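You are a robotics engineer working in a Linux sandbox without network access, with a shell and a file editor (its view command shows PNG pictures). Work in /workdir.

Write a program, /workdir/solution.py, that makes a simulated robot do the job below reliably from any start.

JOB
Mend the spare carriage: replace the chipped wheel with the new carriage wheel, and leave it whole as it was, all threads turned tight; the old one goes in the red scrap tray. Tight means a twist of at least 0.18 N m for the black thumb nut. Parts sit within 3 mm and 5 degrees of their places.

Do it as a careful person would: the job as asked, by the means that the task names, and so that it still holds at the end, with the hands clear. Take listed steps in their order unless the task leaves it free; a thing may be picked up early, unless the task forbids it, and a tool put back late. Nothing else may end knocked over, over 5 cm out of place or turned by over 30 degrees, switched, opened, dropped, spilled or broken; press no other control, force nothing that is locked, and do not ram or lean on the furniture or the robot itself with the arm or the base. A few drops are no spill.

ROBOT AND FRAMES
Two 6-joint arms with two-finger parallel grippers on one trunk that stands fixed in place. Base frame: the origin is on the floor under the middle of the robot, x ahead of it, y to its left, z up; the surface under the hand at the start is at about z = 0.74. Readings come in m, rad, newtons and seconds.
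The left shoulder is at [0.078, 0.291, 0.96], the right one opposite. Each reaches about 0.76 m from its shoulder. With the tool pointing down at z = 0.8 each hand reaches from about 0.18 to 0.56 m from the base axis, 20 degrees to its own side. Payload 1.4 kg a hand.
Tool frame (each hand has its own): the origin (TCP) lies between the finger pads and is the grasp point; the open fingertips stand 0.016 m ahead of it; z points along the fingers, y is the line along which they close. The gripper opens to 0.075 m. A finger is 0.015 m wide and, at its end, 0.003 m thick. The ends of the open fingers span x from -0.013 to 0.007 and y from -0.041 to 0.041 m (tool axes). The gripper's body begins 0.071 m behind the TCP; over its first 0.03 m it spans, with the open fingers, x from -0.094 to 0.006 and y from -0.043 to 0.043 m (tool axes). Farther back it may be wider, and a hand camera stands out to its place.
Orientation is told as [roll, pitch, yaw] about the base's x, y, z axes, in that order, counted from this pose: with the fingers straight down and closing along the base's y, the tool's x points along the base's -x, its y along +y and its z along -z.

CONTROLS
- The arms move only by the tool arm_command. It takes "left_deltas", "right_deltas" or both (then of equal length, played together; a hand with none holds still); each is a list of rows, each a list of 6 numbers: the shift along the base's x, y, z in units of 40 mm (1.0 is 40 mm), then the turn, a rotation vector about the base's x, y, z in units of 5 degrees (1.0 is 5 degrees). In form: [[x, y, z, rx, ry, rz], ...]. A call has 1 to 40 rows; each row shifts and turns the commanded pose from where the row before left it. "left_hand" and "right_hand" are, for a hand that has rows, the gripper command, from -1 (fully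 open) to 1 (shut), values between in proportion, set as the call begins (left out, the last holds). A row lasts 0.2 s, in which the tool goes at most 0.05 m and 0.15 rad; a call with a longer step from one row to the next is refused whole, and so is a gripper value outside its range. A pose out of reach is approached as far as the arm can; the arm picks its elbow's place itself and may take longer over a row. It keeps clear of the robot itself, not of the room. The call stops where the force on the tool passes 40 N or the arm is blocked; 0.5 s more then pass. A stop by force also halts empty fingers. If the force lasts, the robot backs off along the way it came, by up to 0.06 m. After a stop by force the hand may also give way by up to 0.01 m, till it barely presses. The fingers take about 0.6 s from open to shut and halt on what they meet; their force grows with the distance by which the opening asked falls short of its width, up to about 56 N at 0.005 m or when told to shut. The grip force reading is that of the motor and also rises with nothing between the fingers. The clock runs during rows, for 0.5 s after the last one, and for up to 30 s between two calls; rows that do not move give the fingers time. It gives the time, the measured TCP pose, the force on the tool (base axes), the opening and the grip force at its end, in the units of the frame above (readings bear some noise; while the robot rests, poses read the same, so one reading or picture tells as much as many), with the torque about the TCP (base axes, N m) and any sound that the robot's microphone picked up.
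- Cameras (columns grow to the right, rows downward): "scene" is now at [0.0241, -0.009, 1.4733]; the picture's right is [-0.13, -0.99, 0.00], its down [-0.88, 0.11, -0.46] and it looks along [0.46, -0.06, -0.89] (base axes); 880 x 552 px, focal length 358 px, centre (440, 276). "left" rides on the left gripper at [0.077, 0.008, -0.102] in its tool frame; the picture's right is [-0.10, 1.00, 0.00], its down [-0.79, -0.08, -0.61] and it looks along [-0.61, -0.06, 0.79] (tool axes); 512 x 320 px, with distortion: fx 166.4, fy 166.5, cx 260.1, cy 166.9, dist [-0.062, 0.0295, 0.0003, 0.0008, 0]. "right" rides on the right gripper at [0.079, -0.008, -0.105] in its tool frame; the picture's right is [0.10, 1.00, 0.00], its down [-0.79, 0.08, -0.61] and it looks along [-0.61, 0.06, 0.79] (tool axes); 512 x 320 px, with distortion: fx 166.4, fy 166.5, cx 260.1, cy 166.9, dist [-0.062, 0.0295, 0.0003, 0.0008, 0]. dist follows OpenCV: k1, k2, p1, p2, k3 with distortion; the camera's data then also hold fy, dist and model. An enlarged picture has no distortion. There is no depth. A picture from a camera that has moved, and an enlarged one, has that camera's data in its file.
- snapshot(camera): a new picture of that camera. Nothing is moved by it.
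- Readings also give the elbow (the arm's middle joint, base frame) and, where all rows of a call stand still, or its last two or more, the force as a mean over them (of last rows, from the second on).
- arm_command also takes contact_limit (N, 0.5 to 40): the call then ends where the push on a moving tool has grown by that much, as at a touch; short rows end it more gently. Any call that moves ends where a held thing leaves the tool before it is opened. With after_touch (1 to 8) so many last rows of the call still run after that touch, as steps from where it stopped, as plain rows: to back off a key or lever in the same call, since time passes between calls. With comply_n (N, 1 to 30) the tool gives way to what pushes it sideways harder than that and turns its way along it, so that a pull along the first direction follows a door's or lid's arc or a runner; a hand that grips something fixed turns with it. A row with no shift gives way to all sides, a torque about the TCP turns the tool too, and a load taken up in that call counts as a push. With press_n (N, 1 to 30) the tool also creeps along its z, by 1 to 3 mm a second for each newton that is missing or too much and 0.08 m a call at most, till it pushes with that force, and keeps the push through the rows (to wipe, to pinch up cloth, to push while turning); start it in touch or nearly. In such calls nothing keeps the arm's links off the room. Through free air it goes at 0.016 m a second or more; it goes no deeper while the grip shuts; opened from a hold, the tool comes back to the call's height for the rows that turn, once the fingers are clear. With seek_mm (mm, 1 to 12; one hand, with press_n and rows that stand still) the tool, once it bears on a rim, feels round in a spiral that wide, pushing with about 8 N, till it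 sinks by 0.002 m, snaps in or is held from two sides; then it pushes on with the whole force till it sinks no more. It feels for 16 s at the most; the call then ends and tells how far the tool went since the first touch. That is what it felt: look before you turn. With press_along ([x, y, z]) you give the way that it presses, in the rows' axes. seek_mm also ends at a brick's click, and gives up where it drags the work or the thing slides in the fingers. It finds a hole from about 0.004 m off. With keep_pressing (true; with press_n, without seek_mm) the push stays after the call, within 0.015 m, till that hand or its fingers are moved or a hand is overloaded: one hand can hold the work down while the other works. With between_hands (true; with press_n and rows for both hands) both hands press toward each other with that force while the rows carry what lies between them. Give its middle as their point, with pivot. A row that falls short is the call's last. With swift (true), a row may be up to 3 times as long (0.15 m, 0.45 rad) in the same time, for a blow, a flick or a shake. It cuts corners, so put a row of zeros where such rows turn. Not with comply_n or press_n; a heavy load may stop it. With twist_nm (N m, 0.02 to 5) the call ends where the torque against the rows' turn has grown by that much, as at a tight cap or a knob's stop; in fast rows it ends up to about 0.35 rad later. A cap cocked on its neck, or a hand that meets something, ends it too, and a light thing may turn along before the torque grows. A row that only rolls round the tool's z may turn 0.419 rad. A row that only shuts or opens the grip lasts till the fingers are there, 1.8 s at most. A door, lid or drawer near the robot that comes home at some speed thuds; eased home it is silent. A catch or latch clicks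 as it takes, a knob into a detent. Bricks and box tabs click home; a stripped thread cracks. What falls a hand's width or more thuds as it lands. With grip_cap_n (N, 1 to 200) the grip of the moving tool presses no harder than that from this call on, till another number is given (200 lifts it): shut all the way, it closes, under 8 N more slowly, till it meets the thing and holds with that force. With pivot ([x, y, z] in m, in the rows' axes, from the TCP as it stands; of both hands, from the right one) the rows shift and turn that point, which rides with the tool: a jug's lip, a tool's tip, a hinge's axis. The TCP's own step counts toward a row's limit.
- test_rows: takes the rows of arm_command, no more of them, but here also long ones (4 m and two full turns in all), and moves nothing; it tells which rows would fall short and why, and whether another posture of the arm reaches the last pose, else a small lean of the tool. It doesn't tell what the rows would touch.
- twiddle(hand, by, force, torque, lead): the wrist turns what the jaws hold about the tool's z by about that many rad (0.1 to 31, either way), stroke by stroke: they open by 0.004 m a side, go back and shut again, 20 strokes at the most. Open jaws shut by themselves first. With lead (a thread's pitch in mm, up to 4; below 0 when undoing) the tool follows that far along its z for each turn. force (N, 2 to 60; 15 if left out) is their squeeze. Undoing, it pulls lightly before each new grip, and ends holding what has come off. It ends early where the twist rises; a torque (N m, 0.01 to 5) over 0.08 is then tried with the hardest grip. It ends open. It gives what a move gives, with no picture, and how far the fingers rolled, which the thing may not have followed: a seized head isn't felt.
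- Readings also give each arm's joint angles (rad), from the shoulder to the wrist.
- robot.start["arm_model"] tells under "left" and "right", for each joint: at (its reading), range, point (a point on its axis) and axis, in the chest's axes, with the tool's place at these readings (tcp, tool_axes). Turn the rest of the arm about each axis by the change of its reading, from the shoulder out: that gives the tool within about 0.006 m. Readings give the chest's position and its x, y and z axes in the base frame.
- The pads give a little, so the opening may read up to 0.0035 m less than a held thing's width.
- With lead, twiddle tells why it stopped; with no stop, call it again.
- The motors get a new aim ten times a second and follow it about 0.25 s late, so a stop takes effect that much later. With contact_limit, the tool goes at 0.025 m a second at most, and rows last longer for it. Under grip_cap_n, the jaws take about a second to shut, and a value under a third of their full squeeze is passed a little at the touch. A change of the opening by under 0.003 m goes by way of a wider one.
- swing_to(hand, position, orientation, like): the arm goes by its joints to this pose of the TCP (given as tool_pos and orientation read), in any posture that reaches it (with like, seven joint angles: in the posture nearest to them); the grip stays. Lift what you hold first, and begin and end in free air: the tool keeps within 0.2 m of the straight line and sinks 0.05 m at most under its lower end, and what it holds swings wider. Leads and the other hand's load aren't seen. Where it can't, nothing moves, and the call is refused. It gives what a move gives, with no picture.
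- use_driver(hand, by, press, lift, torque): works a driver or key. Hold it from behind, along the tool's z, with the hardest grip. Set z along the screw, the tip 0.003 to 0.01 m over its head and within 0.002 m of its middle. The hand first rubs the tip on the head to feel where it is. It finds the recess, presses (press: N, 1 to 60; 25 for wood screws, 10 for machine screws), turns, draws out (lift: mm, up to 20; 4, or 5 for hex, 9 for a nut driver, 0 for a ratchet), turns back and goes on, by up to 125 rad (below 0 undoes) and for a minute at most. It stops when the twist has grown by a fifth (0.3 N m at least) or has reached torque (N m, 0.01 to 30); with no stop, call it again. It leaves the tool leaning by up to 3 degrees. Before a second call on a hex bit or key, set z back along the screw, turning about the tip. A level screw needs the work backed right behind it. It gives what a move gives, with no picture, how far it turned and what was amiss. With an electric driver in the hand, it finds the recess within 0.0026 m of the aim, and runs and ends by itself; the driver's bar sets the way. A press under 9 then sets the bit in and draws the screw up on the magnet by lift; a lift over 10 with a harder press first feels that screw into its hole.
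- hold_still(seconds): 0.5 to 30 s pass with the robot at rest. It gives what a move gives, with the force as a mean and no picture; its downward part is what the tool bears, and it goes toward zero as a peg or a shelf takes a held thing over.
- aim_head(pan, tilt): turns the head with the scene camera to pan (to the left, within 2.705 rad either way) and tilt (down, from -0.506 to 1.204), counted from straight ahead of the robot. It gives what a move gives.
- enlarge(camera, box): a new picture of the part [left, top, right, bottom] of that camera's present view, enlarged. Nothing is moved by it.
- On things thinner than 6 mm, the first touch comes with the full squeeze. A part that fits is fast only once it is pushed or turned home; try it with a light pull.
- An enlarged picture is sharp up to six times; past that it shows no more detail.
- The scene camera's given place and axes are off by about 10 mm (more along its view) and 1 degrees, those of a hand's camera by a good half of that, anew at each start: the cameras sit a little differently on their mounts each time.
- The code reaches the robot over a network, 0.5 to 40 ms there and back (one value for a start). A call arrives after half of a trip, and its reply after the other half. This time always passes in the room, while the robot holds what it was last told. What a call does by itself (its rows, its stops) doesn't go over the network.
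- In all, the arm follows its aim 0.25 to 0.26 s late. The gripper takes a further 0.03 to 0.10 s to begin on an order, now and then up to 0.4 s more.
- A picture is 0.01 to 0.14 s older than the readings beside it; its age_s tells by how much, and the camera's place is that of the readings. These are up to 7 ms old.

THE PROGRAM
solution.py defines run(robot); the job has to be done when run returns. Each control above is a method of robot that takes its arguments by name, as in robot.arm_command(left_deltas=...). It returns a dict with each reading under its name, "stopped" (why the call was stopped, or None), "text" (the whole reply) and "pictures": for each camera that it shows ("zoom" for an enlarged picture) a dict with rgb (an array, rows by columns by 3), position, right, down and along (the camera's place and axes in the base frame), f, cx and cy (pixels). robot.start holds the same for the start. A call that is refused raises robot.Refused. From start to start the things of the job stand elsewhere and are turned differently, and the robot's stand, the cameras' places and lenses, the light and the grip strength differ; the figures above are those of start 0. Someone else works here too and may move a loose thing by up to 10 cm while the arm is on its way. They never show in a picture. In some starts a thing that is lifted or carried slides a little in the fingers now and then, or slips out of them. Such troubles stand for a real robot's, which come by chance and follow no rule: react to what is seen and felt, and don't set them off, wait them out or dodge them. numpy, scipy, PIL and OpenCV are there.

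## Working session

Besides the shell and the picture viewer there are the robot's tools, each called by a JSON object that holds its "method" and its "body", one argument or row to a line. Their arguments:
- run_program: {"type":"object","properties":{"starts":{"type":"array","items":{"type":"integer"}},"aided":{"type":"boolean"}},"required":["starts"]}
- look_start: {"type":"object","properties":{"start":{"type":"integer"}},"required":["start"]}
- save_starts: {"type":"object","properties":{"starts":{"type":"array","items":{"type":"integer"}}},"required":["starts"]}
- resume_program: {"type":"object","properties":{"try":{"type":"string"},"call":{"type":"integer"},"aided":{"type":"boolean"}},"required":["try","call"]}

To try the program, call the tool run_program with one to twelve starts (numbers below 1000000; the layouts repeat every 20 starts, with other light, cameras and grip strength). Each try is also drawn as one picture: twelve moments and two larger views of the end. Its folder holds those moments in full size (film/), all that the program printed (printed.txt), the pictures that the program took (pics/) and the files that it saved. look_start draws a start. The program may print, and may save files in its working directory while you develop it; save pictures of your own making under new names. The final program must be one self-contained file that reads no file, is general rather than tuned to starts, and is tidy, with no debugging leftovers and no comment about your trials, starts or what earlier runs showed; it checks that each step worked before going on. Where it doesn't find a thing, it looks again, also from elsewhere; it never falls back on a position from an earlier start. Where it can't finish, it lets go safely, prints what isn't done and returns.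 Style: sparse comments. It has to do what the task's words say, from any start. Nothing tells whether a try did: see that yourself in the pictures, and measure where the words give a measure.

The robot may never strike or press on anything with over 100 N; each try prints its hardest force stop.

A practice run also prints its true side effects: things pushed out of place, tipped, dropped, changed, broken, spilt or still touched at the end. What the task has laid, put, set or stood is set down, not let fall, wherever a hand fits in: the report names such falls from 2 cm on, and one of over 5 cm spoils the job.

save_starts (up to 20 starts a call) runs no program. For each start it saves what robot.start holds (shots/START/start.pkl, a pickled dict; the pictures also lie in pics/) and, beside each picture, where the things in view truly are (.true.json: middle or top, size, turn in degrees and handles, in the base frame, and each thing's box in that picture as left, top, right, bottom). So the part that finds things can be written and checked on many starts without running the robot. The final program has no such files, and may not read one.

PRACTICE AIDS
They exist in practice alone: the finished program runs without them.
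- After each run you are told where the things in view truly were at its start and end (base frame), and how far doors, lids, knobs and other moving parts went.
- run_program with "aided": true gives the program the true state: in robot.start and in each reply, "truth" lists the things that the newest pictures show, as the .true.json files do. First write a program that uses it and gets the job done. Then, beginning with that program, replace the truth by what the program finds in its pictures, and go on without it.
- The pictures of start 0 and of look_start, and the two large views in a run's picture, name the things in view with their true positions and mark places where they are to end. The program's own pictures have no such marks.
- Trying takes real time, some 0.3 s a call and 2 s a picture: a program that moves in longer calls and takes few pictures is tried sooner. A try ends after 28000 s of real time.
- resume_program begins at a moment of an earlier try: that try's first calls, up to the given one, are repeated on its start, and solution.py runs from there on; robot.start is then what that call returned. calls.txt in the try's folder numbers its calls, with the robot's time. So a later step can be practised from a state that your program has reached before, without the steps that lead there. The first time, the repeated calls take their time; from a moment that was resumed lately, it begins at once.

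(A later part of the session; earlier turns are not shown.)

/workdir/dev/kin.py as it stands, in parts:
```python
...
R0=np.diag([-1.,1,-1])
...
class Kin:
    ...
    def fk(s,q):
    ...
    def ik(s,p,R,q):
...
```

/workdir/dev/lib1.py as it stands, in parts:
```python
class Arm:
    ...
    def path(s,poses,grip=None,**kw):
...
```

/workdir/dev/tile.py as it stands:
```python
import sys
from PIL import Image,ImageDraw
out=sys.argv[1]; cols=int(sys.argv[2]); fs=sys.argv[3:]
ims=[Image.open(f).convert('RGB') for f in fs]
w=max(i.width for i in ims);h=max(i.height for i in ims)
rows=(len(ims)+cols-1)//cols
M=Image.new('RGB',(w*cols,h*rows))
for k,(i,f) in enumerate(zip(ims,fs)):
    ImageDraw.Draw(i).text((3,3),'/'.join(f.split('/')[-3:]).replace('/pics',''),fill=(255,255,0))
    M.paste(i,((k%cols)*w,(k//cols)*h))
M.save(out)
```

{"method": "run_program", "body": {
  "starts": [0,2,5],
  "aided": true
}}

```text
start 0: the program ran to its end; ended at 76 s after 39 calls; force stops 0; side effects: none; picture: runs/006_start0/film.png
truly, at the start (base frame, m): carriage wheel middle [0.267, 0.101, 0.747], turned 104.0 degrees; carriage wheel middle [0.426, -0.01, 0.779], turned -45.0 degrees; carriage wheel middle [0.477, 0.041, 0.779], turned -45.0 degrees; carriage wheel middle [0.395, 0.123, 0.779], turned -45.0 degrees; carriage cover plate middle [0.41, 0.057, 0.802], turned -45.0 degrees; black thumb nut middle [0.375, 0.092, 0.81], turned -45.0 degrees; black thumb nut middle [0.445, 0.021, 0.81], turned -45.0 degrees; chipped wheel middle [0.344, 0.072, 0.779], turned -45.0 degrees; red scrap tray top [0.578, -0.086, 0.744], turned -35.0 degrees; letter y cutout middle [0.207, 0.394, 0.748], turned -51.0 degrees; red scrap tray middle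 [0.578, -0.086, 0.755], turned -35.0 degrees; letter o cutout middle [0.262, 0.448, 0.748], turned -50.0 degrees; letter a cutout middle [0.157, 0.444, 0.748], turned -35.0 degrees; letter m cutout middle [0.316, 0.503, 0.748], turned -41.0 degrees; leaflet middle [0.629, 0.36, 0.873], turned -33.0 degrees; letter c cutout middle [0.211, 0.499, 0.748], turned -57.0 degrees
truly, at the end (base frame, m): carriage wheel middle [0.267, 0.101, 0.747], turned 104.0 degrees; carriage wheel middle [0.426, -0.01, 0.779], turned -45.0 degrees; carriage wheel middle [0.477, 0.041, 0.779], turned -45.0 degrees; carriage wheel middle [0.395, 0.123, 0.779], turned -45.0 degrees; carriage cover plate middle [0.41, 0.057, 0.802], turned -45.0 degrees; brass collar middle [0.445, 0.021, 0.797], turned -45.0 degrees; black thumb nut middle [0.375, 0.092, 0.81], turned -45.0 degrees; black thumb nut middle [0.445, 0.021, 0.81], turned -45.0 degrees; chipped wheel middle [0.344, 0.072, 0.779], turned -45.0 degrees; red scrap tray top [0.578, -0.086, 0.744], turned -35.0 degrees; red scrap tray middle [0.578, -0.086, 0.755], turned -35.0 degrees; leaflet middle [0.629, 0.36, 0.873], turned -33.0 degrees; letter y cutout middle [0.207, 0.394, 0.748], turned -51.0 degrees; letter o cutout middle [0.262, 0.448, 0.748], turned -50.0 degrees; letter m cutout middle [0.316, 0.503, 0.748], turned -41.0 degrees
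2 none err [ -2. -14.  14.  -3.  -5.   7.] [-2.1  1.1  2.1]
4 a8 err [ 3.  4. 10. -8.  1.  1.] [-1.5 -0.2 -4. ]
5 a6big err [ 4.  1. 10. -7.  2.  2.] [-1.8 -0.7 -2.9]
7 a12 err [  2.   3.  10. -10.   4.   2.] [-0.7  0.1 -3.9]
8 slow err [   1.  -72.  140. -240.  -11.   -1.] [ 26.5 -23.8  -7.8]
10 none err [  8. -14.  43. -36.   6.  -4.] [-2.4 -1.6 -4.9]
11 a8 err [  7. -37.  81. -55.   1.   2.] [-4.  -0.8 -3.5]
13 a6big err [  4. -26.  61. -47.   1.   3.] [-2.7 -0.5 -3.7]
14 a12 err [  0. -26.  57. -42.  -1.   3.] [-2.4  0.9 -3.3]
16 slow err [  4. -29.  49. -40.  -2.   5.] [-2.  -1.7 -0.2]
17 none err [ -8.  18.  -4.   7. -22.   9.] [-2.5  1.3 -6.8]
19 a8 err [ -3.  -6.  19.  -9. -19.  -2.] [-3.6  0.5 -3. ]
20 a6big err [  0. -11.  30. -13. -19.   1.] [-5.   0.6 -3.4]
22 a12 err [ -1. -10.  23. -12. -19.  -3.] [-3.6 -0.3 -2.1]
23 slow err [ -3.  -8.  18. -10. -19.  -4.] [-2.5 -0.  -1.7]
25 none err [  9.  -3.  25. -19.  12.  -4.] [-3.2 -0.  -5.3]
26 a8 err [  5. -23.  41. -34.  11.   3.] [-1.1  0.3 -1.2]
28 a6big err [  6. -18.  35. -28.  10.   6.] [-2.8  0.7 -1.9]
29 a12 err [  4. -18.  38. -31.   9.   3.] [-2.1  0.8 -2.1]
31 slow err [  4. -20.  42. -29.  10.   5.] [-2.7  1.2 -2.3]
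32 none err [ -8. -43.  60. -96. -18.   4.] [11.  -7.3  1.2]
34 a8 err [ -4. -19.  36. -25. -10.  -4.] [-2.2  2.  -1.3]
35 a6big err [ -2. -25.  48. -29.  -7.  -6.] [-2.4  2.  -1.1]
37 a12 err [ -3. -20.  44. -34. -10.  -6.] [-2.1  1.3 -2.9]
38 slow err [ -3. -19.  44. -27. -10.  -1.] [-3.4  1.5 -3. ]

start 2: the program ran to its end; ended at 75 s after 39 calls; force stops 0; side effects: none; picture: runs/006_start2/film.png
truly, at the start (base frame, m): carriage wheel middle [0.36, 0.083, 0.747], turned -167.0 degrees; carriage wheel middle [0.496, 0.061, 0.779], turned -45.0 degrees; carriage wheel middle [0.547, 0.112, 0.779], turned -45.0 degrees; carriage wheel middle [0.465, 0.194, 0.779], turned -45.0 degrees; carriage cover plate middle [0.481, 0.127, 0.802], turned -45.0 degrees; black thumb nut middle [0.445, 0.163, 0.81], turned -45.0 degrees; black thumb nut middle [0.516, 0.092, 0.81], turned -45.0 degrees; chipped wheel middle [0.414, 0.143, 0.779], turned -45.0 degrees; red scrap tray top [0.566, 0.308, 0.744], turned -31.0 degrees; letter y cutout middle [0.278, 0.465, 0.748], turned -51.0 degrees; red scrap tray middle [0.566, 0.308, 0.755], turned -31.0 degrees; letter o cutout middle [0.332, 0.519, 0.748], turned -50.0 degrees; letter a cutout middle [0.228, 0.515, 0.748], turned -35.0 degrees; letter c cutout middle [0.282, 0.569, 0.748], turned -57.0 degrees; letter m cutout middle [0.387, 0.574, 0.748], turned -41.0 degrees; short frame strip middle [0.239, 0.617, 0.746], turned 45.0 degrees
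truly, at the end (base frame, m): carriage wheel middle [0.36, 0.083, 0.747], turned -167.0 degrees; carriage wheel middle [0.496, 0.061, 0.779], turned -45.0 degrees; carriage wheel middle [0.547, 0.112, 0.779], turned -45.0 degrees; carriage wheel middle [0.465, 0.194, 0.779], turned -45.0 degrees; carriage cover plate middle [0.481, 0.127, 0.802], turned -45.0 degrees; brass collar middle [0.445, 0.163, 0.797], turned -45.0 degrees; brass collar middle [0.516, 0.092, 0.797], turned -45.0 degrees; black thumb nut middle [0.445, 0.163, 0.81], turned -45.0 degrees; black thumb nut middle [0.516, 0.092, 0.81], turned -45.0 degrees; chipped wheel middle [0.414, 0.143, 0.779], turned -45.0 degrees; red scrap tray top [0.566, 0.308, 0.744], turned -31.0 degrees; red scrap tray middle [0.566, 0.308, 0.755], turned -31.0 degrees; letter y cutout middle [0.278, 0.465, 0.748], turned -51.0 degrees; leaflet middle [0.809, 0.384, 0.873], turned -46.0 degrees; letter o cutout middle [0.332, 0.519, 0.748], turned -50.0 degrees
2 none err [ -6. -12.   8.   3.  -7.  11.] [-1.6  2.   2.9]
4 a8 err [ 1.  2.  3. -2. -2. -0.] [-0.7 -0.8 -1.5]
5 a6big err [ 1.  6.  3.  1. -2. -1.] [-1.7  0.  -3.4]
7 a12 err [-1.  1. 10. -6. -2.  1.] [-0.9  0.3 -2.9]
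8 slow err [ -28.  -33.    0.  -40. -122.  -31.] [-9.  -1.6  3.9]
10 none err [  -1. -299.  600. -396.  -47.    3.] [-12.5  -4.   -9.4]
11 a8 err [  -1. -309.  600. -403.  -49.   -4.] [-10.9  -3.4  -6.9]
13 a6big err [  -3. -261.  524. -368.  -50.   -3.] [-12.3  -2.   -8.6]
14 a12 err [ -11. -325.  629. -411.  -60.    8.] [-11.   -2.4  -4.9]
16 slow err [  -6. -284.  540. -369.  -55.   11.] [-10.3  -3.5  -3.7]
17 none err [ -33.   36.  -40.   73. -125.  -19.] [-11.3  -1.7  -8.4]
19 a8 err [ -30.   12.  -18.   55. -125.  -28.] [-11.4  -3.2  -4.7]
20 a6big err [ -25.   -2.   -4.   36. -123.  -22.] [-11.2  -2.9  -2.6]
22 a12 err [ -25.    2.  -11.   37. -125.  -23.] [-10.4  -3.9  -3.8]
23 slow err [ -27.   15.  -20.   48. -119.  -24.] [-10.3  -3.1  -3.9]
25 none err [  19. -185.  333. -259.   -3.   12.] [-11.6  -5.4  -6.6]
26 a8 err [  14. -247.  452. -330.    9.   29.] [-11.4  -2.4  -2.6]
28 a6big err [  18. -150.  260. -230.    8.   17.] [-11.7  -3.1  -3.6]
29 a12 err [  16. -169.  319. -270.   13.   25.] [-10.5  -2.5  -4.6]
31 slow err [  17. -212.  392. -303.   14.   32.] [-10.9  -2.6  -5.5]
32 none err [ -31. -321.  600. -347. -121.  -13.] [-7.7 -2.2  2.4]
34 a8 err [ -29.  -91.  162. -117. -120.  -26.] [-11.   -1.7  -3.6]
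35 a6big err [ -26. -141.  255. -172. -117.  -27.] [-9.7 -2.4 -2. ]
37 a12 err [ -27. -101.  178. -130. -120.  -21.] [-9.7 -3.4 -2.5]
38 slow err [ -30. -116.  219. -140. -120.  -21.] [-9.5 -2.7 -3.1]

start 5: the program ran to its end; ended at 72 s after 39 calls; force stops 0; side effects: none; picture: runs/006_start5/film.png
truly, at the start (base frame, m): carriage wheel middle [0.514, 0.128, 0.747], turned -93.0 degrees; carriage wheel middle [0.461, -0.045, 0.779], turned -45.0 degrees; carriage wheel middle [0.512, 0.006, 0.779], turned -45.0 degrees; carriage wheel middle [0.43, 0.088, 0.779], turned -45.0 degrees; carriage cover plate middle [0.445, 0.021, 0.802], turned -45.0 degrees; black thumb nut middle [0.41, 0.057, 0.81], turned -45.0 degrees; black thumb nut middle [0.481, -0.014, 0.81], turned -45.0 degrees; chipped wheel middle [0.379, 0.037, 0.779], turned -45.0 degrees; red scrap tray top [0.665, -0.065, 0.744], turned -31.0 degrees; letter y cutout middle [0.242, 0.359, 0.748], turned -51.0 degrees; letter o cutout middle [0.297, 0.413, 0.748], turned -50.0 degrees; leaflet middle [0.581, 0.318, 0.873], turned -36.0 degrees; letter a cutout middle [0.192, 0.409, 0.748], turned -35.0 degrees; letter c cutout middle [0.247, 0.463, 0.748], turned -57.0 degrees; letter m cutout middle [0.351, 0.467, 0.748], turned -41.0 degrees; red scrap tray middle [0.665, -0.065, 0.755], turned -31.0 degrees
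truly, at the end (base frame, m): carriage wheel middle [0.514, 0.128, 0.747], turned -93.0 degrees; carriage wheel middle [0.461, -0.045, 0.779], turned -45.0 degrees; carriage wheel middle [0.43, 0.088, 0.779], turned -45.0 degrees; carriage cover plate middle [0.445, 0.021, 0.802], turned -45.0 degrees; brass collar middle [0.41, 0.057, 0.797], turned -45.0 degrees; brass collar middle [0.481, -0.014, 0.797], turned -45.0 degrees; black thumb nut middle [0.41, 0.057, 0.81], turned -45.0 degrees; black thumb nut middle [0.481, -0.014, 0.81], turned -45.0 degrees; chipped wheel middle [0.379, 0.037, 0.779], turned -45.0 degrees; red scrap tray top [0.665, -0.065, 0.744], turned -31.0 degrees; red scrap tray middle [0.665, -0.065, 0.755], turned -31.0 degrees; leaflet middle [0.581, 0.318, 0.873], turned -36.0 degrees; letter y cutout middle [0.242, 0.359, 0.748], turned -51.0 degrees; letter o cutout middle [0.297, 0.413, 0.748], turned -50.0 degrees
2 none err [ -4. -21.  18. -14. -11.   9.] [ 0.4 -0.9  4.6]
4 a8 err [-1.  6.  1.  1.  1.  1.] [-0.4  0.9 -2.8]
5 a6big err [ -2. -33.  53. -46.  -1.  -3.] [ 3.3 -1.4  2.1]
7 a12 err [  2.  18.   0. -19.   0.   3.] [ -3.5   1.4 -10.9]
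8 slow err [ -27.  -23.    0. -135. -195.  -26.] [-18.6  -9.   -9.9]
10 none err [  14. -594. 1200. -821.  -56.   49.] [-25.3  -5.6 -17.7]
11 a8 err [  23. -321.  600. -509.  -40.   26.] [-23.5  -5.8 -11.6]
13 a6big err [  21. -598. 1200. -830.  -44.   24.] [-22.4  -7.2 -11.5]
14 a12 err [   8. -606. 1200. -815.  -66.   49.] [-24.   -5.4 -14. ]
16 slow err [  13. -605. 1200. -822.  -58.   56.] [-24.3  -5.9 -14.5]
17 none err [ -48.  -27.   55.    0. -237.  -34.] [-18.9  -6.9  -4.6]
19 a8 err [ -45.  -22.   68.   -8. -242.  -39.] [-23.7  -6.2 -12.5]
20 a6big err [ -36.   13.  -13.   13. -239.  -31.] [-23.   -7.7 -12.2]
22 a12 err [ -38.  -98.  209.  -96. -237.  -31.] [-22.6  -6.9 -11.9]
23 slow err [ -41.  -49.  123.  -41. -235.  -35.] [-22.8  -6.7  -9.9]
25 none err [  64. -342.  637. -505.   59.   63.] [-24.   -7.7 -15.3]
26 a8 err [  57. -431.  834. -632.   75.   79.] [-22.   -6.2 -12.2]
28 a6big err [  69. -250.  471. -442.   78.   64.] [-22.3  -6.9 -11.6]
29 a12 err [  64. -295.  586. -512.   85.   57.] [-22.   -6.8 -11.3]
31 slow err [  64. -397.  756. -585.   83.   78.] [-22.3  -6.7 -10.6]
32 none err [ -33. -322.  600. -425. -187.  -11.] [-18.8  -4.8  -5.7]
34 a8 err [ -26. -232.  462. -360. -196.  -25.] [-23.7  -5.8 -13.5]
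35 a6big err [ -23. -308.  600. -441. -185.  -13.] [-22.4  -6.  -11.2]
37 a12 err [ -29. -283.  560. -413. -190.  -14.] [-22.1  -5.1 -12.4]
38 slow err [ -38. -438.  875. -552. -206.  -14.] [-22.8  -4.6  -9.8]
```

```bash
cd /workdir; ls -ld --time-style=full-iso runs/*/log.pkl;  D=$(ls -d runs/* | tail -1); python3 dev/tile.py dev/t.png 3 $(ls $D/pics/*zoom.png | head -12)
```

```text
-rw-r--r-- 1 agent agent 161232 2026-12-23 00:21:51.341253999 +0000 runs/004_start0/log.pkl
-rw-r--r-- 1 agent agent 229650 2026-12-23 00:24:31.976739161 +0000 runs/005_start0/log.pkl
-rw-r--r-- 1 agent agent 184303 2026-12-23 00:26:51.862036117 +0000 runs/006_start0/log.pkl
-rw-r--r-- 1 agent agent 183760 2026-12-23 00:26:45.680744047 +0000 runs/006_start2/log.pkl
-rw-r--r-- 1 agent agent 185173 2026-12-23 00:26:46.646590478 +0000 runs/006_start5/log.pkl
```

View /workdir/dev/t.png

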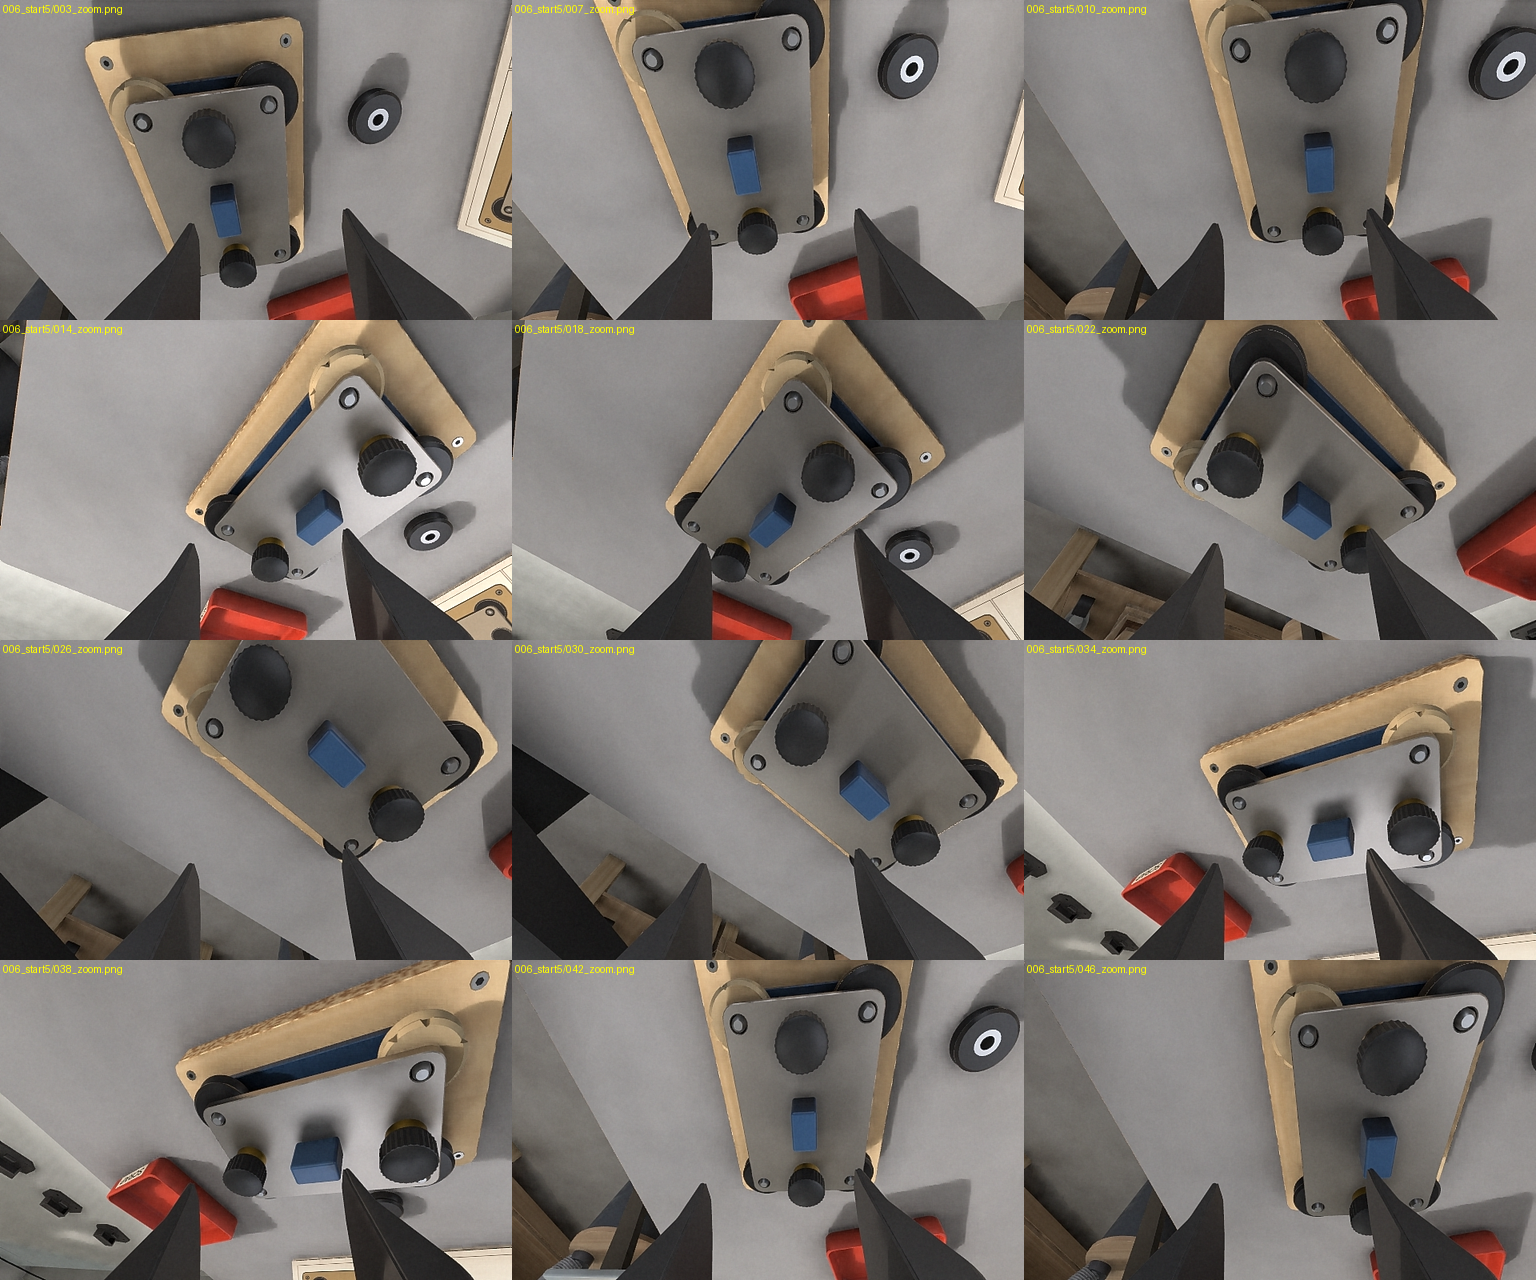

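```bash
cd /workdir; cat > dev/a2.py <<'E'
import sys; sys.path.insert(0,'dev')
from kin import *
import cv2,json
for D in ('runs/006_start0','runs/006_start5'):
  L=pickle.load(open(D+'/log.pkl','rb'))
  for n,name,kw,e,last in L[3:8]:
    print(n,[x for x in e['text'].split('\n') if not x.startswith(('left_','right','time','chest','head'))],last['left_joint angles'])
for s in range(20):
    S=pickle.load(open(f'shots/{s}/start.pkl','rb'));p=S['pictures']['scene']
    im=p['rgb'].astype(float)
    m=((im[...,0]>2.6*im[...,1])&(im[...,0]>50)).astype(np.uint8)
    n,l,st,c=cv2.connectedComponentsWithStats(m)
    o=[]
    for k in np.argsort(-st[1:,4])[:2]+1:
        d=p['along']+p['right']*(c[k,0]-p['cx'])/p['f']+p['down']*(c[k,1]-p['cy'])/p['f']
        X=p['position']+d*(0.755-p['position'][2])/d[2]
        if X[0]>0.4:o.append((int(st[k,4]),X[:2].round(3),np.hypot(X[0]-.06,X[1]-.3).round(3),np.hypot(X[0]-.06,X[1]+.3).round(3)))
    print(s,S['head pan, tilt'],p['f'],S['pictures']['left']['f'],S['pictures']['left']['cx'],S['left_tool_pos'],S['right_tool_pos'],*o[:1])
S=pickle.load(open(f'shots/0/start.pkl','rb'));K=Kin(S,'left')
for lean in (0,10,15,20,25,30):
  for d in (0.42,0.475,0.535):
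    o=[]
    for yaw in (-90,-60,-30,0,30,60,90):
        R=Rot.from_euler('yz',[-lean,yaw],degrees=True).as_matrix()@R0
        p=np.array([.06+d,.3,.82])
        q=K.ik(p,R,[0,.8,1.,1.2,1.57,np.radians(yaw)])
        ok=np.linalg.norm(K.fk(q)[0]-p)<1e-4 and (q>K.rng[:,0]).all() and (q<K.rng[:,1]).all()
        o.append(f'{q[1]:.2f}/{q[2]:.2f}' if ok else '   ---   ')
    print(lean,d,*o)
E
python3 dev/a2.py
```

```text
4 ["left joints allow a turn about the tool's z of: [1.92, -2.269]"] [0.593, 0.66, 0.0, 1.382, 0.991, 1.562, -0.192]
5 ["left joints allow a turn about the tool's z of: [1.92, -2.269]"] [0.627, 0.836, 0.0, 1.094, 1.157, 1.632, -0.162]
6 ['1.72 times; it has an f, cx and cy of its own'] [0.627, 0.836, 0.0, 1.094, 1.157, 1.632, -0.162]
7 ["left joints allow a turn about the tool's z of: [1.92, -2.269]"] [0.639, 0.85, 0.0, 1.059, 1.189, 1.496, -0.147]
8 ["left joints allow a turn about the tool's z of: [1.92, -2.269]"] [0.672, 1.103, 0.0, 0.593, 1.37, 1.686, -0.117]
4 ["left joints allow a turn about the tool's z of: [1.92, -2.269]"] [0.611, 0.888, 0.0, 0.979, 1.166, 1.564, -0.171]
5 ['left hand out of reach, approached as far as the arm can: row 3 (row 3: joint 4 at its end (1 is at the shoulder); short by 0.011 m and 0.017 rad)', "left joints allow a turn about the tool's z of: [1.92, -2.269]"] [0.637, 1.255, 0.0, 0.272, 1.531, 1.63, -0.15]
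6 ['1.72 times; it has an f, cx and cy of its own'] [0.637, 1.255, 0.0, 0.272, 1.531, 1.63, -0.15]
7 ['left hand out of reach, approached as far as the arm can: row 8 (row 8: joint 4 at its end (1 is at the shoulder); short by 0.019 m and 0.035 rad)', "left joints allow a turn about the tool's z of: [1.92, -2.269]"] [0.654, 1.232, 0.0, 0.361, 1.501, 1.492, -0.129]
8 ['left hand out of reach, approached as far as the arm can: row 1 (row 1: joint 4 at its end (1 is at the shoulder); short by 0.01 m and 0.122 rad)', "left joints allow a turn about the tool's z of: [1.92, -2.269]"] [0.654, 1.23, 0.0, 0.346, 1.503, 1.497, -0.131]
0 [-0.127, 1.091] 358.1 166.4 260.1 [0.2894, 0.1677, 0.9851] [0.3073, -0.1289, 0.9847] (1191, array([ 0.609, -0.078]), np.float64(0.667), np.float64(0.592))
1 [0.264, 1.014] 417.4 166.4 260.1 [0.2845, 0.1765, 1.0176] [0.2647, -0.0723, 0.9851] (1525, array([ 0.665, -0.014]), np.float64(0.681), np.float64(0.669))
2 [0.326, 1.007] 414.8 166.4 260.1 [0.308, 0.2461, 0.9841] [0.2699, -0.0355, 0.9851] (183, array([0.578, 0.274]), np.float64(0.519), np.float64(0.773))
3 [0.267, 1.04] 411.5 166.4 260.1 [0.2835, 0.18, 1.0145] [0.2634, -0.0763, 0.985] (857, array([0.637, 0.063]), np.float64(0.624), np.float64(0.682))
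4 [0.325, 1.077] 375.0 166.4 260.1 [0.334, 0.211, 0.985] [0.2598, -0.081, 0.9856] (1117, array([0.59 , 0.004]), np.float64(0.607), np.float64(0.611))
5 [0.162, 1.023] 364.5 166.4 260.1 [0.3027, 0.1434, 0.9852] [0.3111, -0.1118, 0.9853] (1237, array([ 0.683, -0.044]), np.float64(0.712), np.float64(0.673))
6 [0.705, 0.976] 409.1 166.4 260.1 [0.296, 0.2563, 1.0324] [0.2711, -0.0323, 0.985] (1566, array([0.755, 0.087]), np.float64(0.727), np.float64(0.795))
7 [0.068, 1.021] 390.3 166.4 260.1 [0.2957, 0.153, 0.9852] [0.3126, -0.1072, 0.985] (1558, array([0.606, 0.012]), np.float64(0.617), np.float64(0.628))
8 [0.234, 0.995] 371.9 166.4 260.1 [0.3268, 0.2246, 1.0095] [0.2702, -0.0306, 0.9852] (529, array([0.631, 0.043]), np.float64(0.626), np.float64(0.666))
9 [0.178, 1.054] 414.9 166.4 260.1 [0.2914, 0.163, 0.9849] [0.3117, -0.1169, 0.9855] (1337, array([0.566, 0.098]), np.float64(0.545), np.float64(0.644))
10 [-0.038, 1.061] 342.4 166.4 260.1 [0.2908, 0.1668, 0.9852] [0.2646, -0.0823, 1.0257] (576, array([ 0.615, -0.004]), np.float64(0.633), np.float64(0.629))
11 [-0.01, 0.998] 417.1 166.4 260.1 [0.2933, 0.1584, 0.9847] [0.2612, -0.0778, 0.9855] (449, array([ 0.611, -0.071]), np.float64(0.664), np.float64(0.597))
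12 [0.4, 0.986] 349.1 166.4 260.1 [0.2959, 0.2602, 1.0343] [0.2697, -0.032, 0.9857] (608, array([0.702, 0.089]), np.float64(0.676), np.float64(0.751))
13 [0.106, 0.984] 330.2 166.4 260.1 [0.3087, 0.1266, 0.9884] [0.3004, -0.1446, 0.9851] (190, array([ 0.633, -0.114]), np.float64(0.707), np.float64(0.603))
14 [0.11, 1.035] 338.9 166.4 260.1 [0.3114, 0.1192, 0.9859] [0.2998, -0.1382, 0.9847] (314, array([ 0.621, -0.121]), np.float64(0.702), np.float64(0.589))
15 [0.457, 1.07] 341.2 166.4 260.1 [0.2736, 0.1848, 1.0153] [0.2675, -0.0606, 0.9852] (443, array([0.51 , 0.147]), np.float64(0.475), np.float64(0.634))
16 [0.267, 0.974] 389.5 166.4 260.1 [0.3109, 0.2423, 0.9842] [0.2683, -0.0579, 0.9846] (821, array([0.664, 0.033]), np.float64(0.66), np.float64(0.69))
17 [0.014, 0.988] 393.1 166.4 260.1 [0.2929, 0.1589, 1.0152] [0.2649, -0.0715, 0.9847] (176, array([0.678, 0.046]), np.float64(0.668), np.float64(0.709))
18 [0.286, 1.038] 350.8 166.4 260.1 [0.3325, 0.2067, 0.9858] [0.2677, -0.0514, 0.9858] (597, array([0.727, 0.05 ]), np.float64(0.713), np.float64(0.753))
19 [0.014, 1.037] 442.4 166.4 260.1 [0.348, 0.2348, 0.9839] [0.2645, -0.071, 0.9845] (76, array([ 0.612, -0.058]), np.float64(0.658), np.float64(0.602))
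0 0.42 0.70/1.52 0.78/1.37 0.85/1.26 0.87/1.22 0.85/1.27 0.78/1.38 0.70/1.52
0 0.475 0.93/1.11 1.04/0.89 1.15/0.68 1.21/0.58 1.15/0.68 1.04/0.89 0.93/1.11
0 0.535    ---       ---       ---       ---       ---       ---       ---   
10 0.42 0.69/1.52 0.69/1.52 0.69/1.52 0.70/1.52 0.69/1.52 0.69/1.52 0.69/1.52
10 0.475 0.91/1.12 0.92/1.12 0.92/1.11 0.92/1.11 0.92/1.11 0.92/1.12 0.91/1.12
10 0.535    ---       ---       ---       ---       ---       ---       ---   
15 0.42 0.69/1.52 0.65/1.58 0.63/1.63 0.62/1.64 0.63/1.63 0.65/1.59 0.69/1.52
15 0.475 0.91/1.12 0.87/1.21 0.84/1.26 0.83/1.28 0.84/1.26 0.87/1.21 0.91/1.12
15 0.535    ---    1.33/0.32 1.20/0.58 1.17/0.64 1.20/0.59 1.32/0.32    ---   
20 0.42 0.69/1.52 0.62/1.65 0.57/1.74 0.55/1.77 0.57/1.74 0.62/1.65 0.69/1.52
20 0.475 0.92/1.11 0.82/1.29 0.77/1.40 0.75/1.44 0.77/1.40 0.82/1.29 0.92/1.11
20 0.535    ---    1.16/0.65 1.05/0.88 1.02/0.94 1.05/0.88 1.16/0.65    ---   
25 0.42 0.70/1.50 0.59/1.70 0.52/1.84 0.50/1.88 0.52/1.84 0.59/1.70 0.70/1.50
25 0.475 0.93/1.10 0.79/1.36 0.71/1.52 0.68/1.58 0.71/1.52 0.79/1.36 0.93/1.10
25 0.535    ---    1.09/0.81 0.95/1.08 0.92/1.15 0.95/1.08 1.09/0.81    ---   
30 0.42 0.72/1.49 0.57/1.75 0.48/1.93 0.44/1.99 0.48/1.93 0.57/1.75 0.72/1.49
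30 0.475 0.95/1.08 0.76/1.43 0.65/1.64 0.62/1.71 0.65/1.64 0.76/1.43 0.95/1.08
30 0.535    ---    1.03/0.93 0.88/1.24 0.84/1.32 0.88/1.24 1.03/0.93    ---   
```

View /workdir/dev/m1.png

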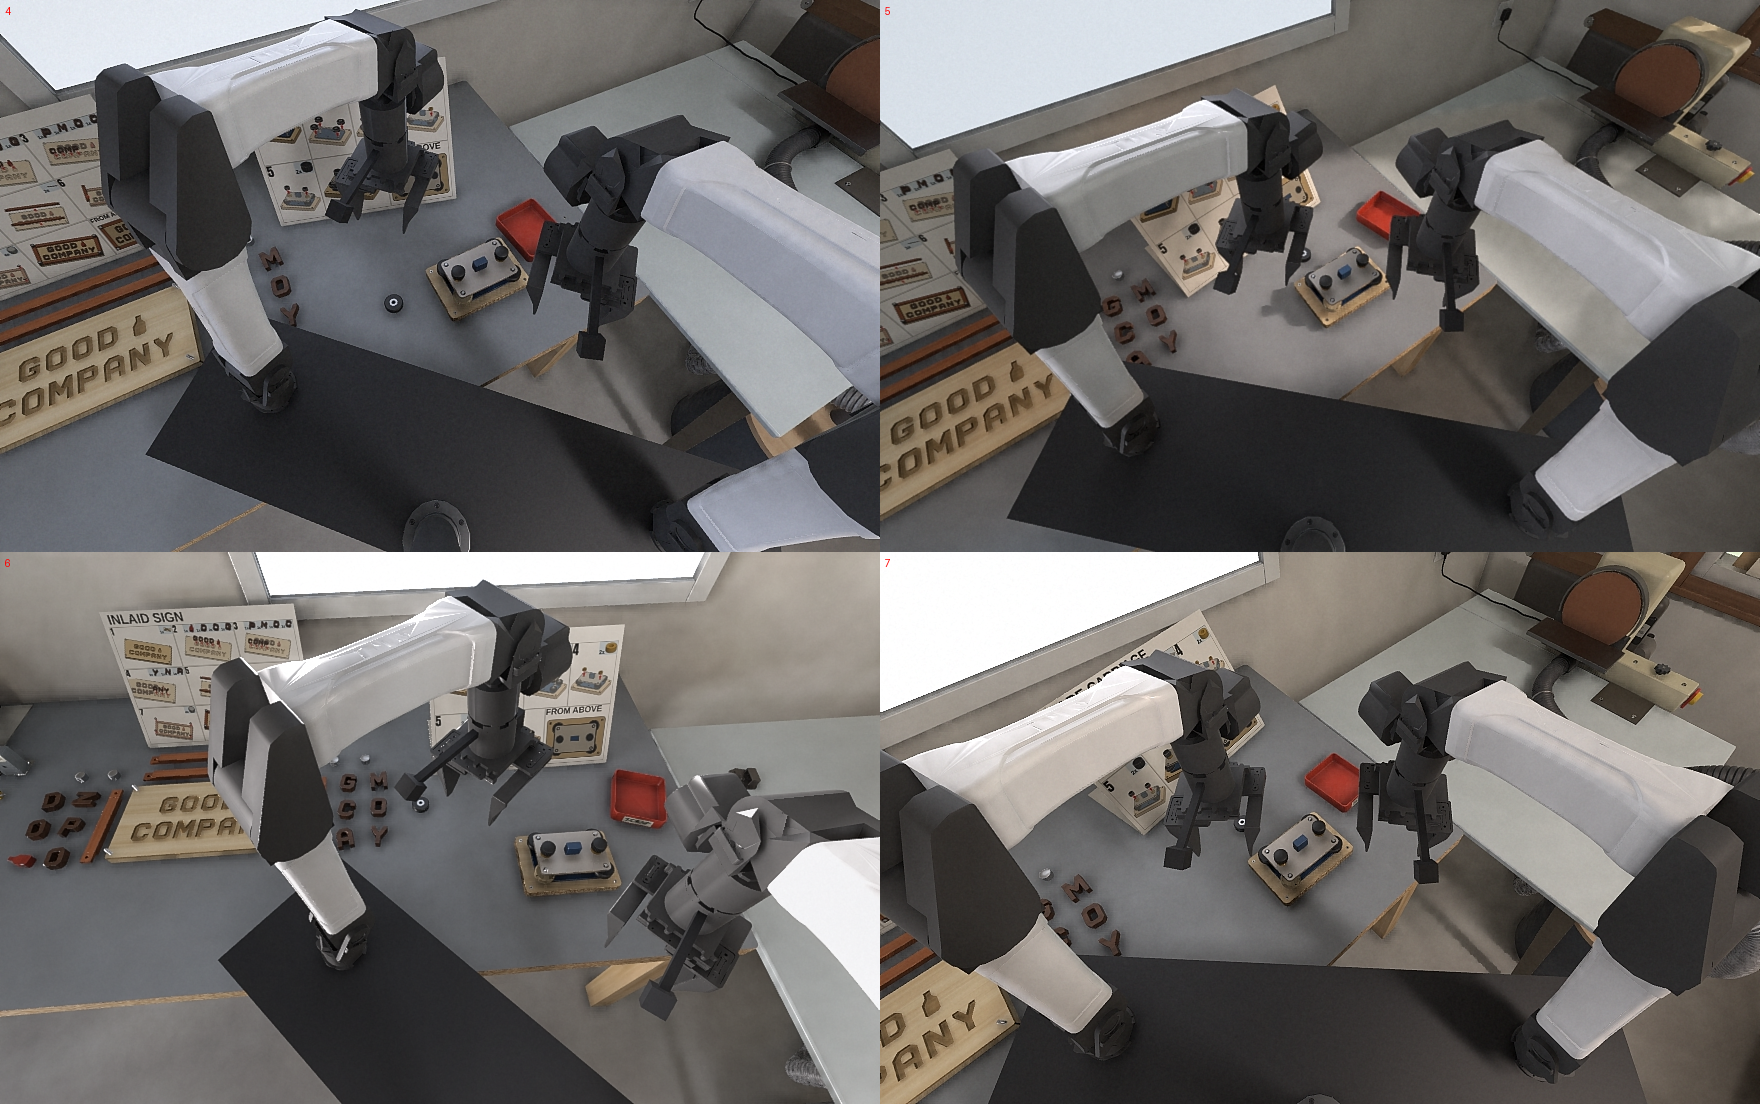

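View /workdir/dev/m4.png

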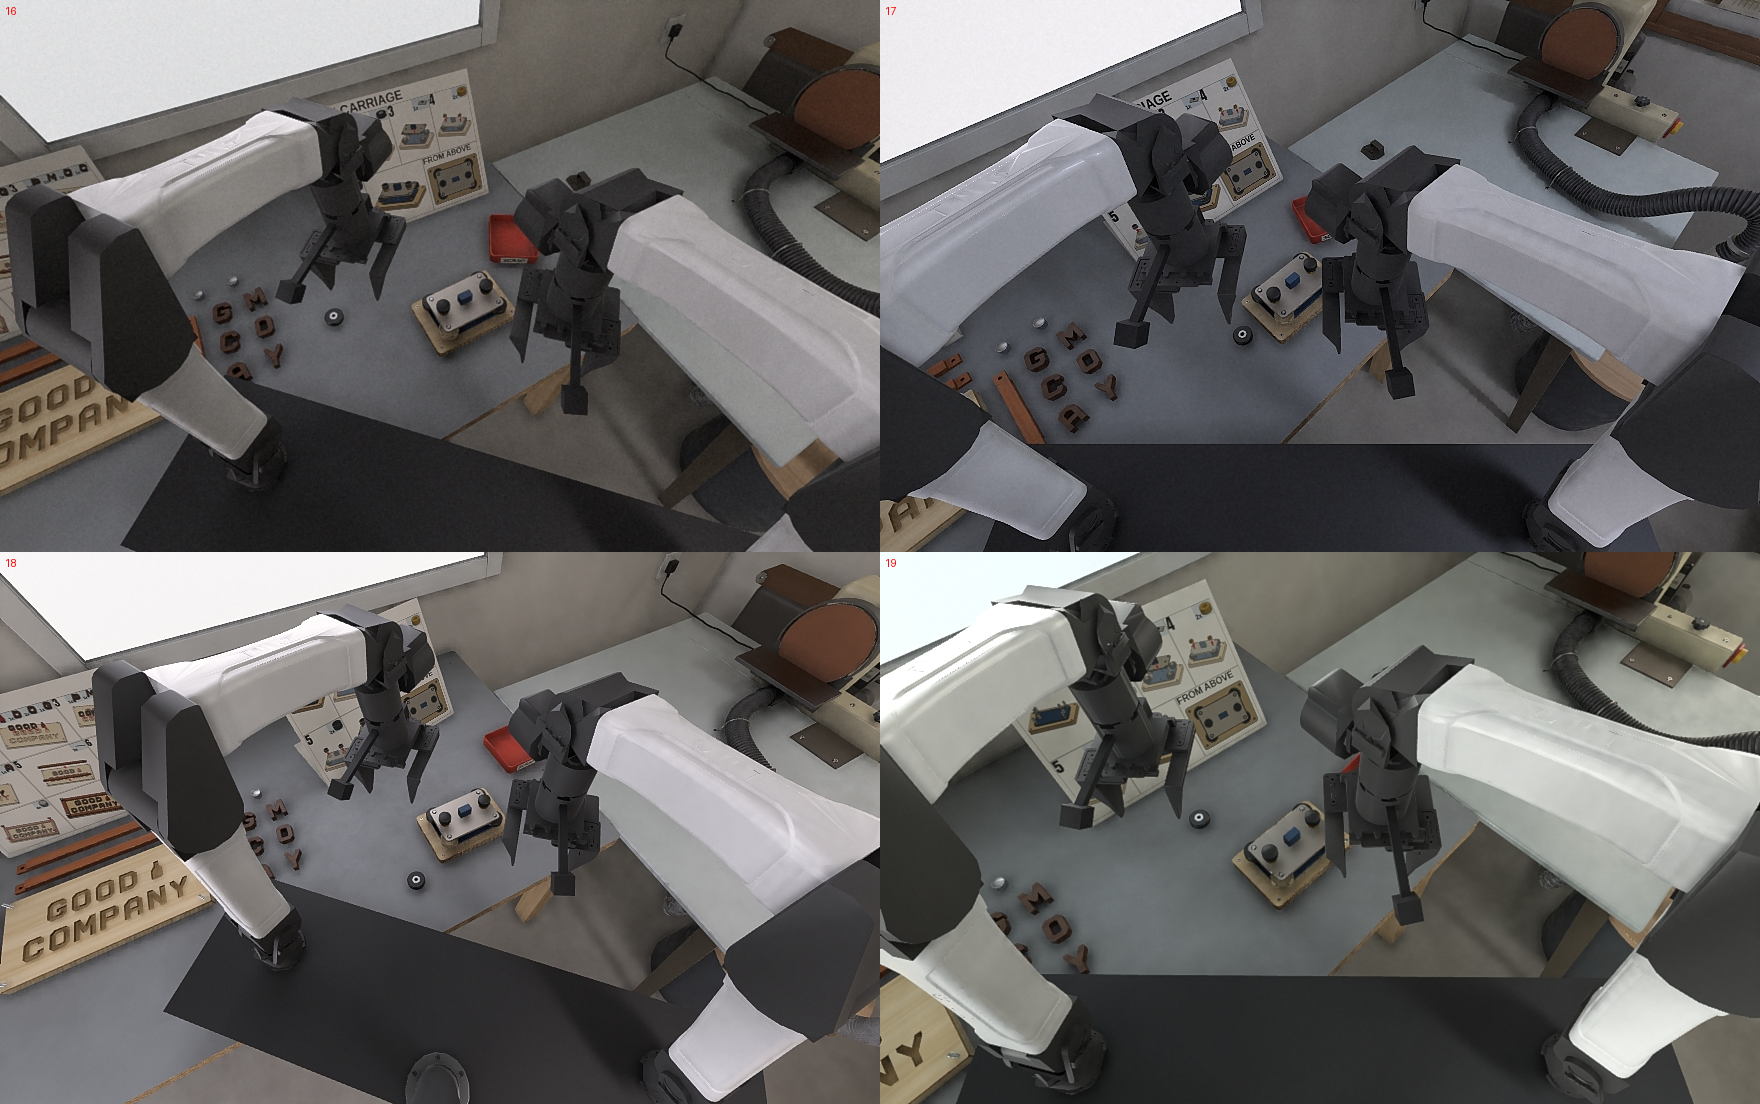

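```bash
cd /workdir; cat > dev/a3.py <<'E'
import json,numpy as np,cv2
p=json.load(open('runs/003_start0/pics/008_zoom.json'))
K=np.array([[p['f'],0,p['cx']],[0,p['f'],p['cy']],[0,0,1]])
o=np.array([880,1104.])
uv=np.array([[1370,1179],[1503,1274],[1305,1477],[1170,1372]],float)-o
X=np.array([[58,36,51],[58,-36,51],[-58,-36,51],[-58,36,51]],float)
R=np.array([p['right'],p['down'],p['along']])
c,s=np.cos(-np.pi/4),np.sin(-np.pi/4);Rc=np.array([[c,-s,0],[s,c,0],[0,0,1]])
Rm=R@Rc;t=R@(np.array([410,57,740])-1000*np.array(p['position']))
from scipy.optimize import least_squares
def pr(x,X):
    Y=X@(Rm@cv2.Rodrigues(np.array([0,0,x[3]]))[0]).T+t+x[:3]; return (Y@K.T)[:,:2]/Y[:,2:]
r=least_squares(lambda x:(pr(x,X)-uv).ravel(),np.zeros(4));print(r.x,r.fun)
for nm,u,z in [('screw',(1580,1298),18),('screw',(1306,1589),18),('screw',(1111,1432),18),('hand',(1345,1260),77),('hand',(1375,1281),77),('hand',(1325,1328),77),('hand',(1294,1305),77),('wood',(1330,1600),18),('wood',(1590,1328),18),('wood',(1100,1458),18),('wood',(1100,1408),18),('wood',(1590,1278),18),('blue',(1365,1492),24),('blue',(1500,1360),24),('blue',(1250,1497),24)]:
    for zz in (z-3,z):
        q=least_squares(lambda y:(pr(r.x,np.array([[*y,zz]]))[0]-(np.array(u)-o)),np.zeros(2));print(nm,zz,q.x.round(1))
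im=cv2.imread('runs/003_start0/pics/008_zoom.png')[200:552,180:620]
cv2.imwrite('dev/t.png',cv2.resize(im,None,fx=3,fy=3,interpolation=cv2.INTER_CUBIC))
E
python3 dev/a3.py; python3 -c "
import pickle
L=pickle.load(open('runs/006_start2/log.pkl','rb'))
print({str(t) [:170]for l in L for t in l[3]['truth'] if 'collar' in t['name']})
"
```

```text
[  6.35901857 -18.54702891 -11.96363102  -0.02142914] [ 0.05369855  0.63547036  0.31817319 -0.44731507 -0.11608191 -0.22608104
 -0.24117826  0.06557948]
screw 15 [ 84.8 -53.1]
screw 18 [ 83.4 -54.2]
screw 15 [-83.6 -53.7]
screw 18 [-84.3 -54.8]
screw 15 [-83.2  54.5]
screw 18 [-83.8  52.9]
hand 74 [14.   5.7]
hand 77 [12.9  4.2]
hand 74 [14.3 -9.7]
hand 77 [ 13.1 -11.2]
hand 74 [-13.2  -9. ]
hand 77 [-14.3 -10.5]
hand 74 [-13.2   7.2]
hand 77 [-14.3   5.6]
wood 15 [-81.1 -64. ]
wood 18 [-81.8 -65.2]
wood 15 [ 76.2 -65.5]
wood 18 [ 74.9 -66.6]
wood 15 [-94.2  49.5]
wood 18 [-94.8  47.9]
wood 15 [-78.3  65.9]
wood 18 [-78.9  64.2]
wood 15 [ 95.  -50.1]
wood 18 [ 93.6 -51.3]
blue 21 [-40.1 -45.9]
blue 24 [-40.9 -47.1]
blue 21 [ 38.7 -48.7]
blue 24 [ 37.6 -49.9]
blue 21 [-70.2 -12.1]
blue 24 [-70.9 -13.5]
{"{'name': 'brass collar', 'centre': [0.445, 0.163, 0.797], 'size': [0.022, 0.021, 0.009], 'yaw': -45.0, 'tilt': 0, 'foot_top_z': [0.793, 0.802]}", "{'name': 'brass collar', 'centre': [0.516, 0.092, 0.797], 'size': [0.022, 0.021, 0.009], 'yaw': -45.0, 'tilt': 0, 'foot_top_z': [0.793, 0.802]}"}
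```

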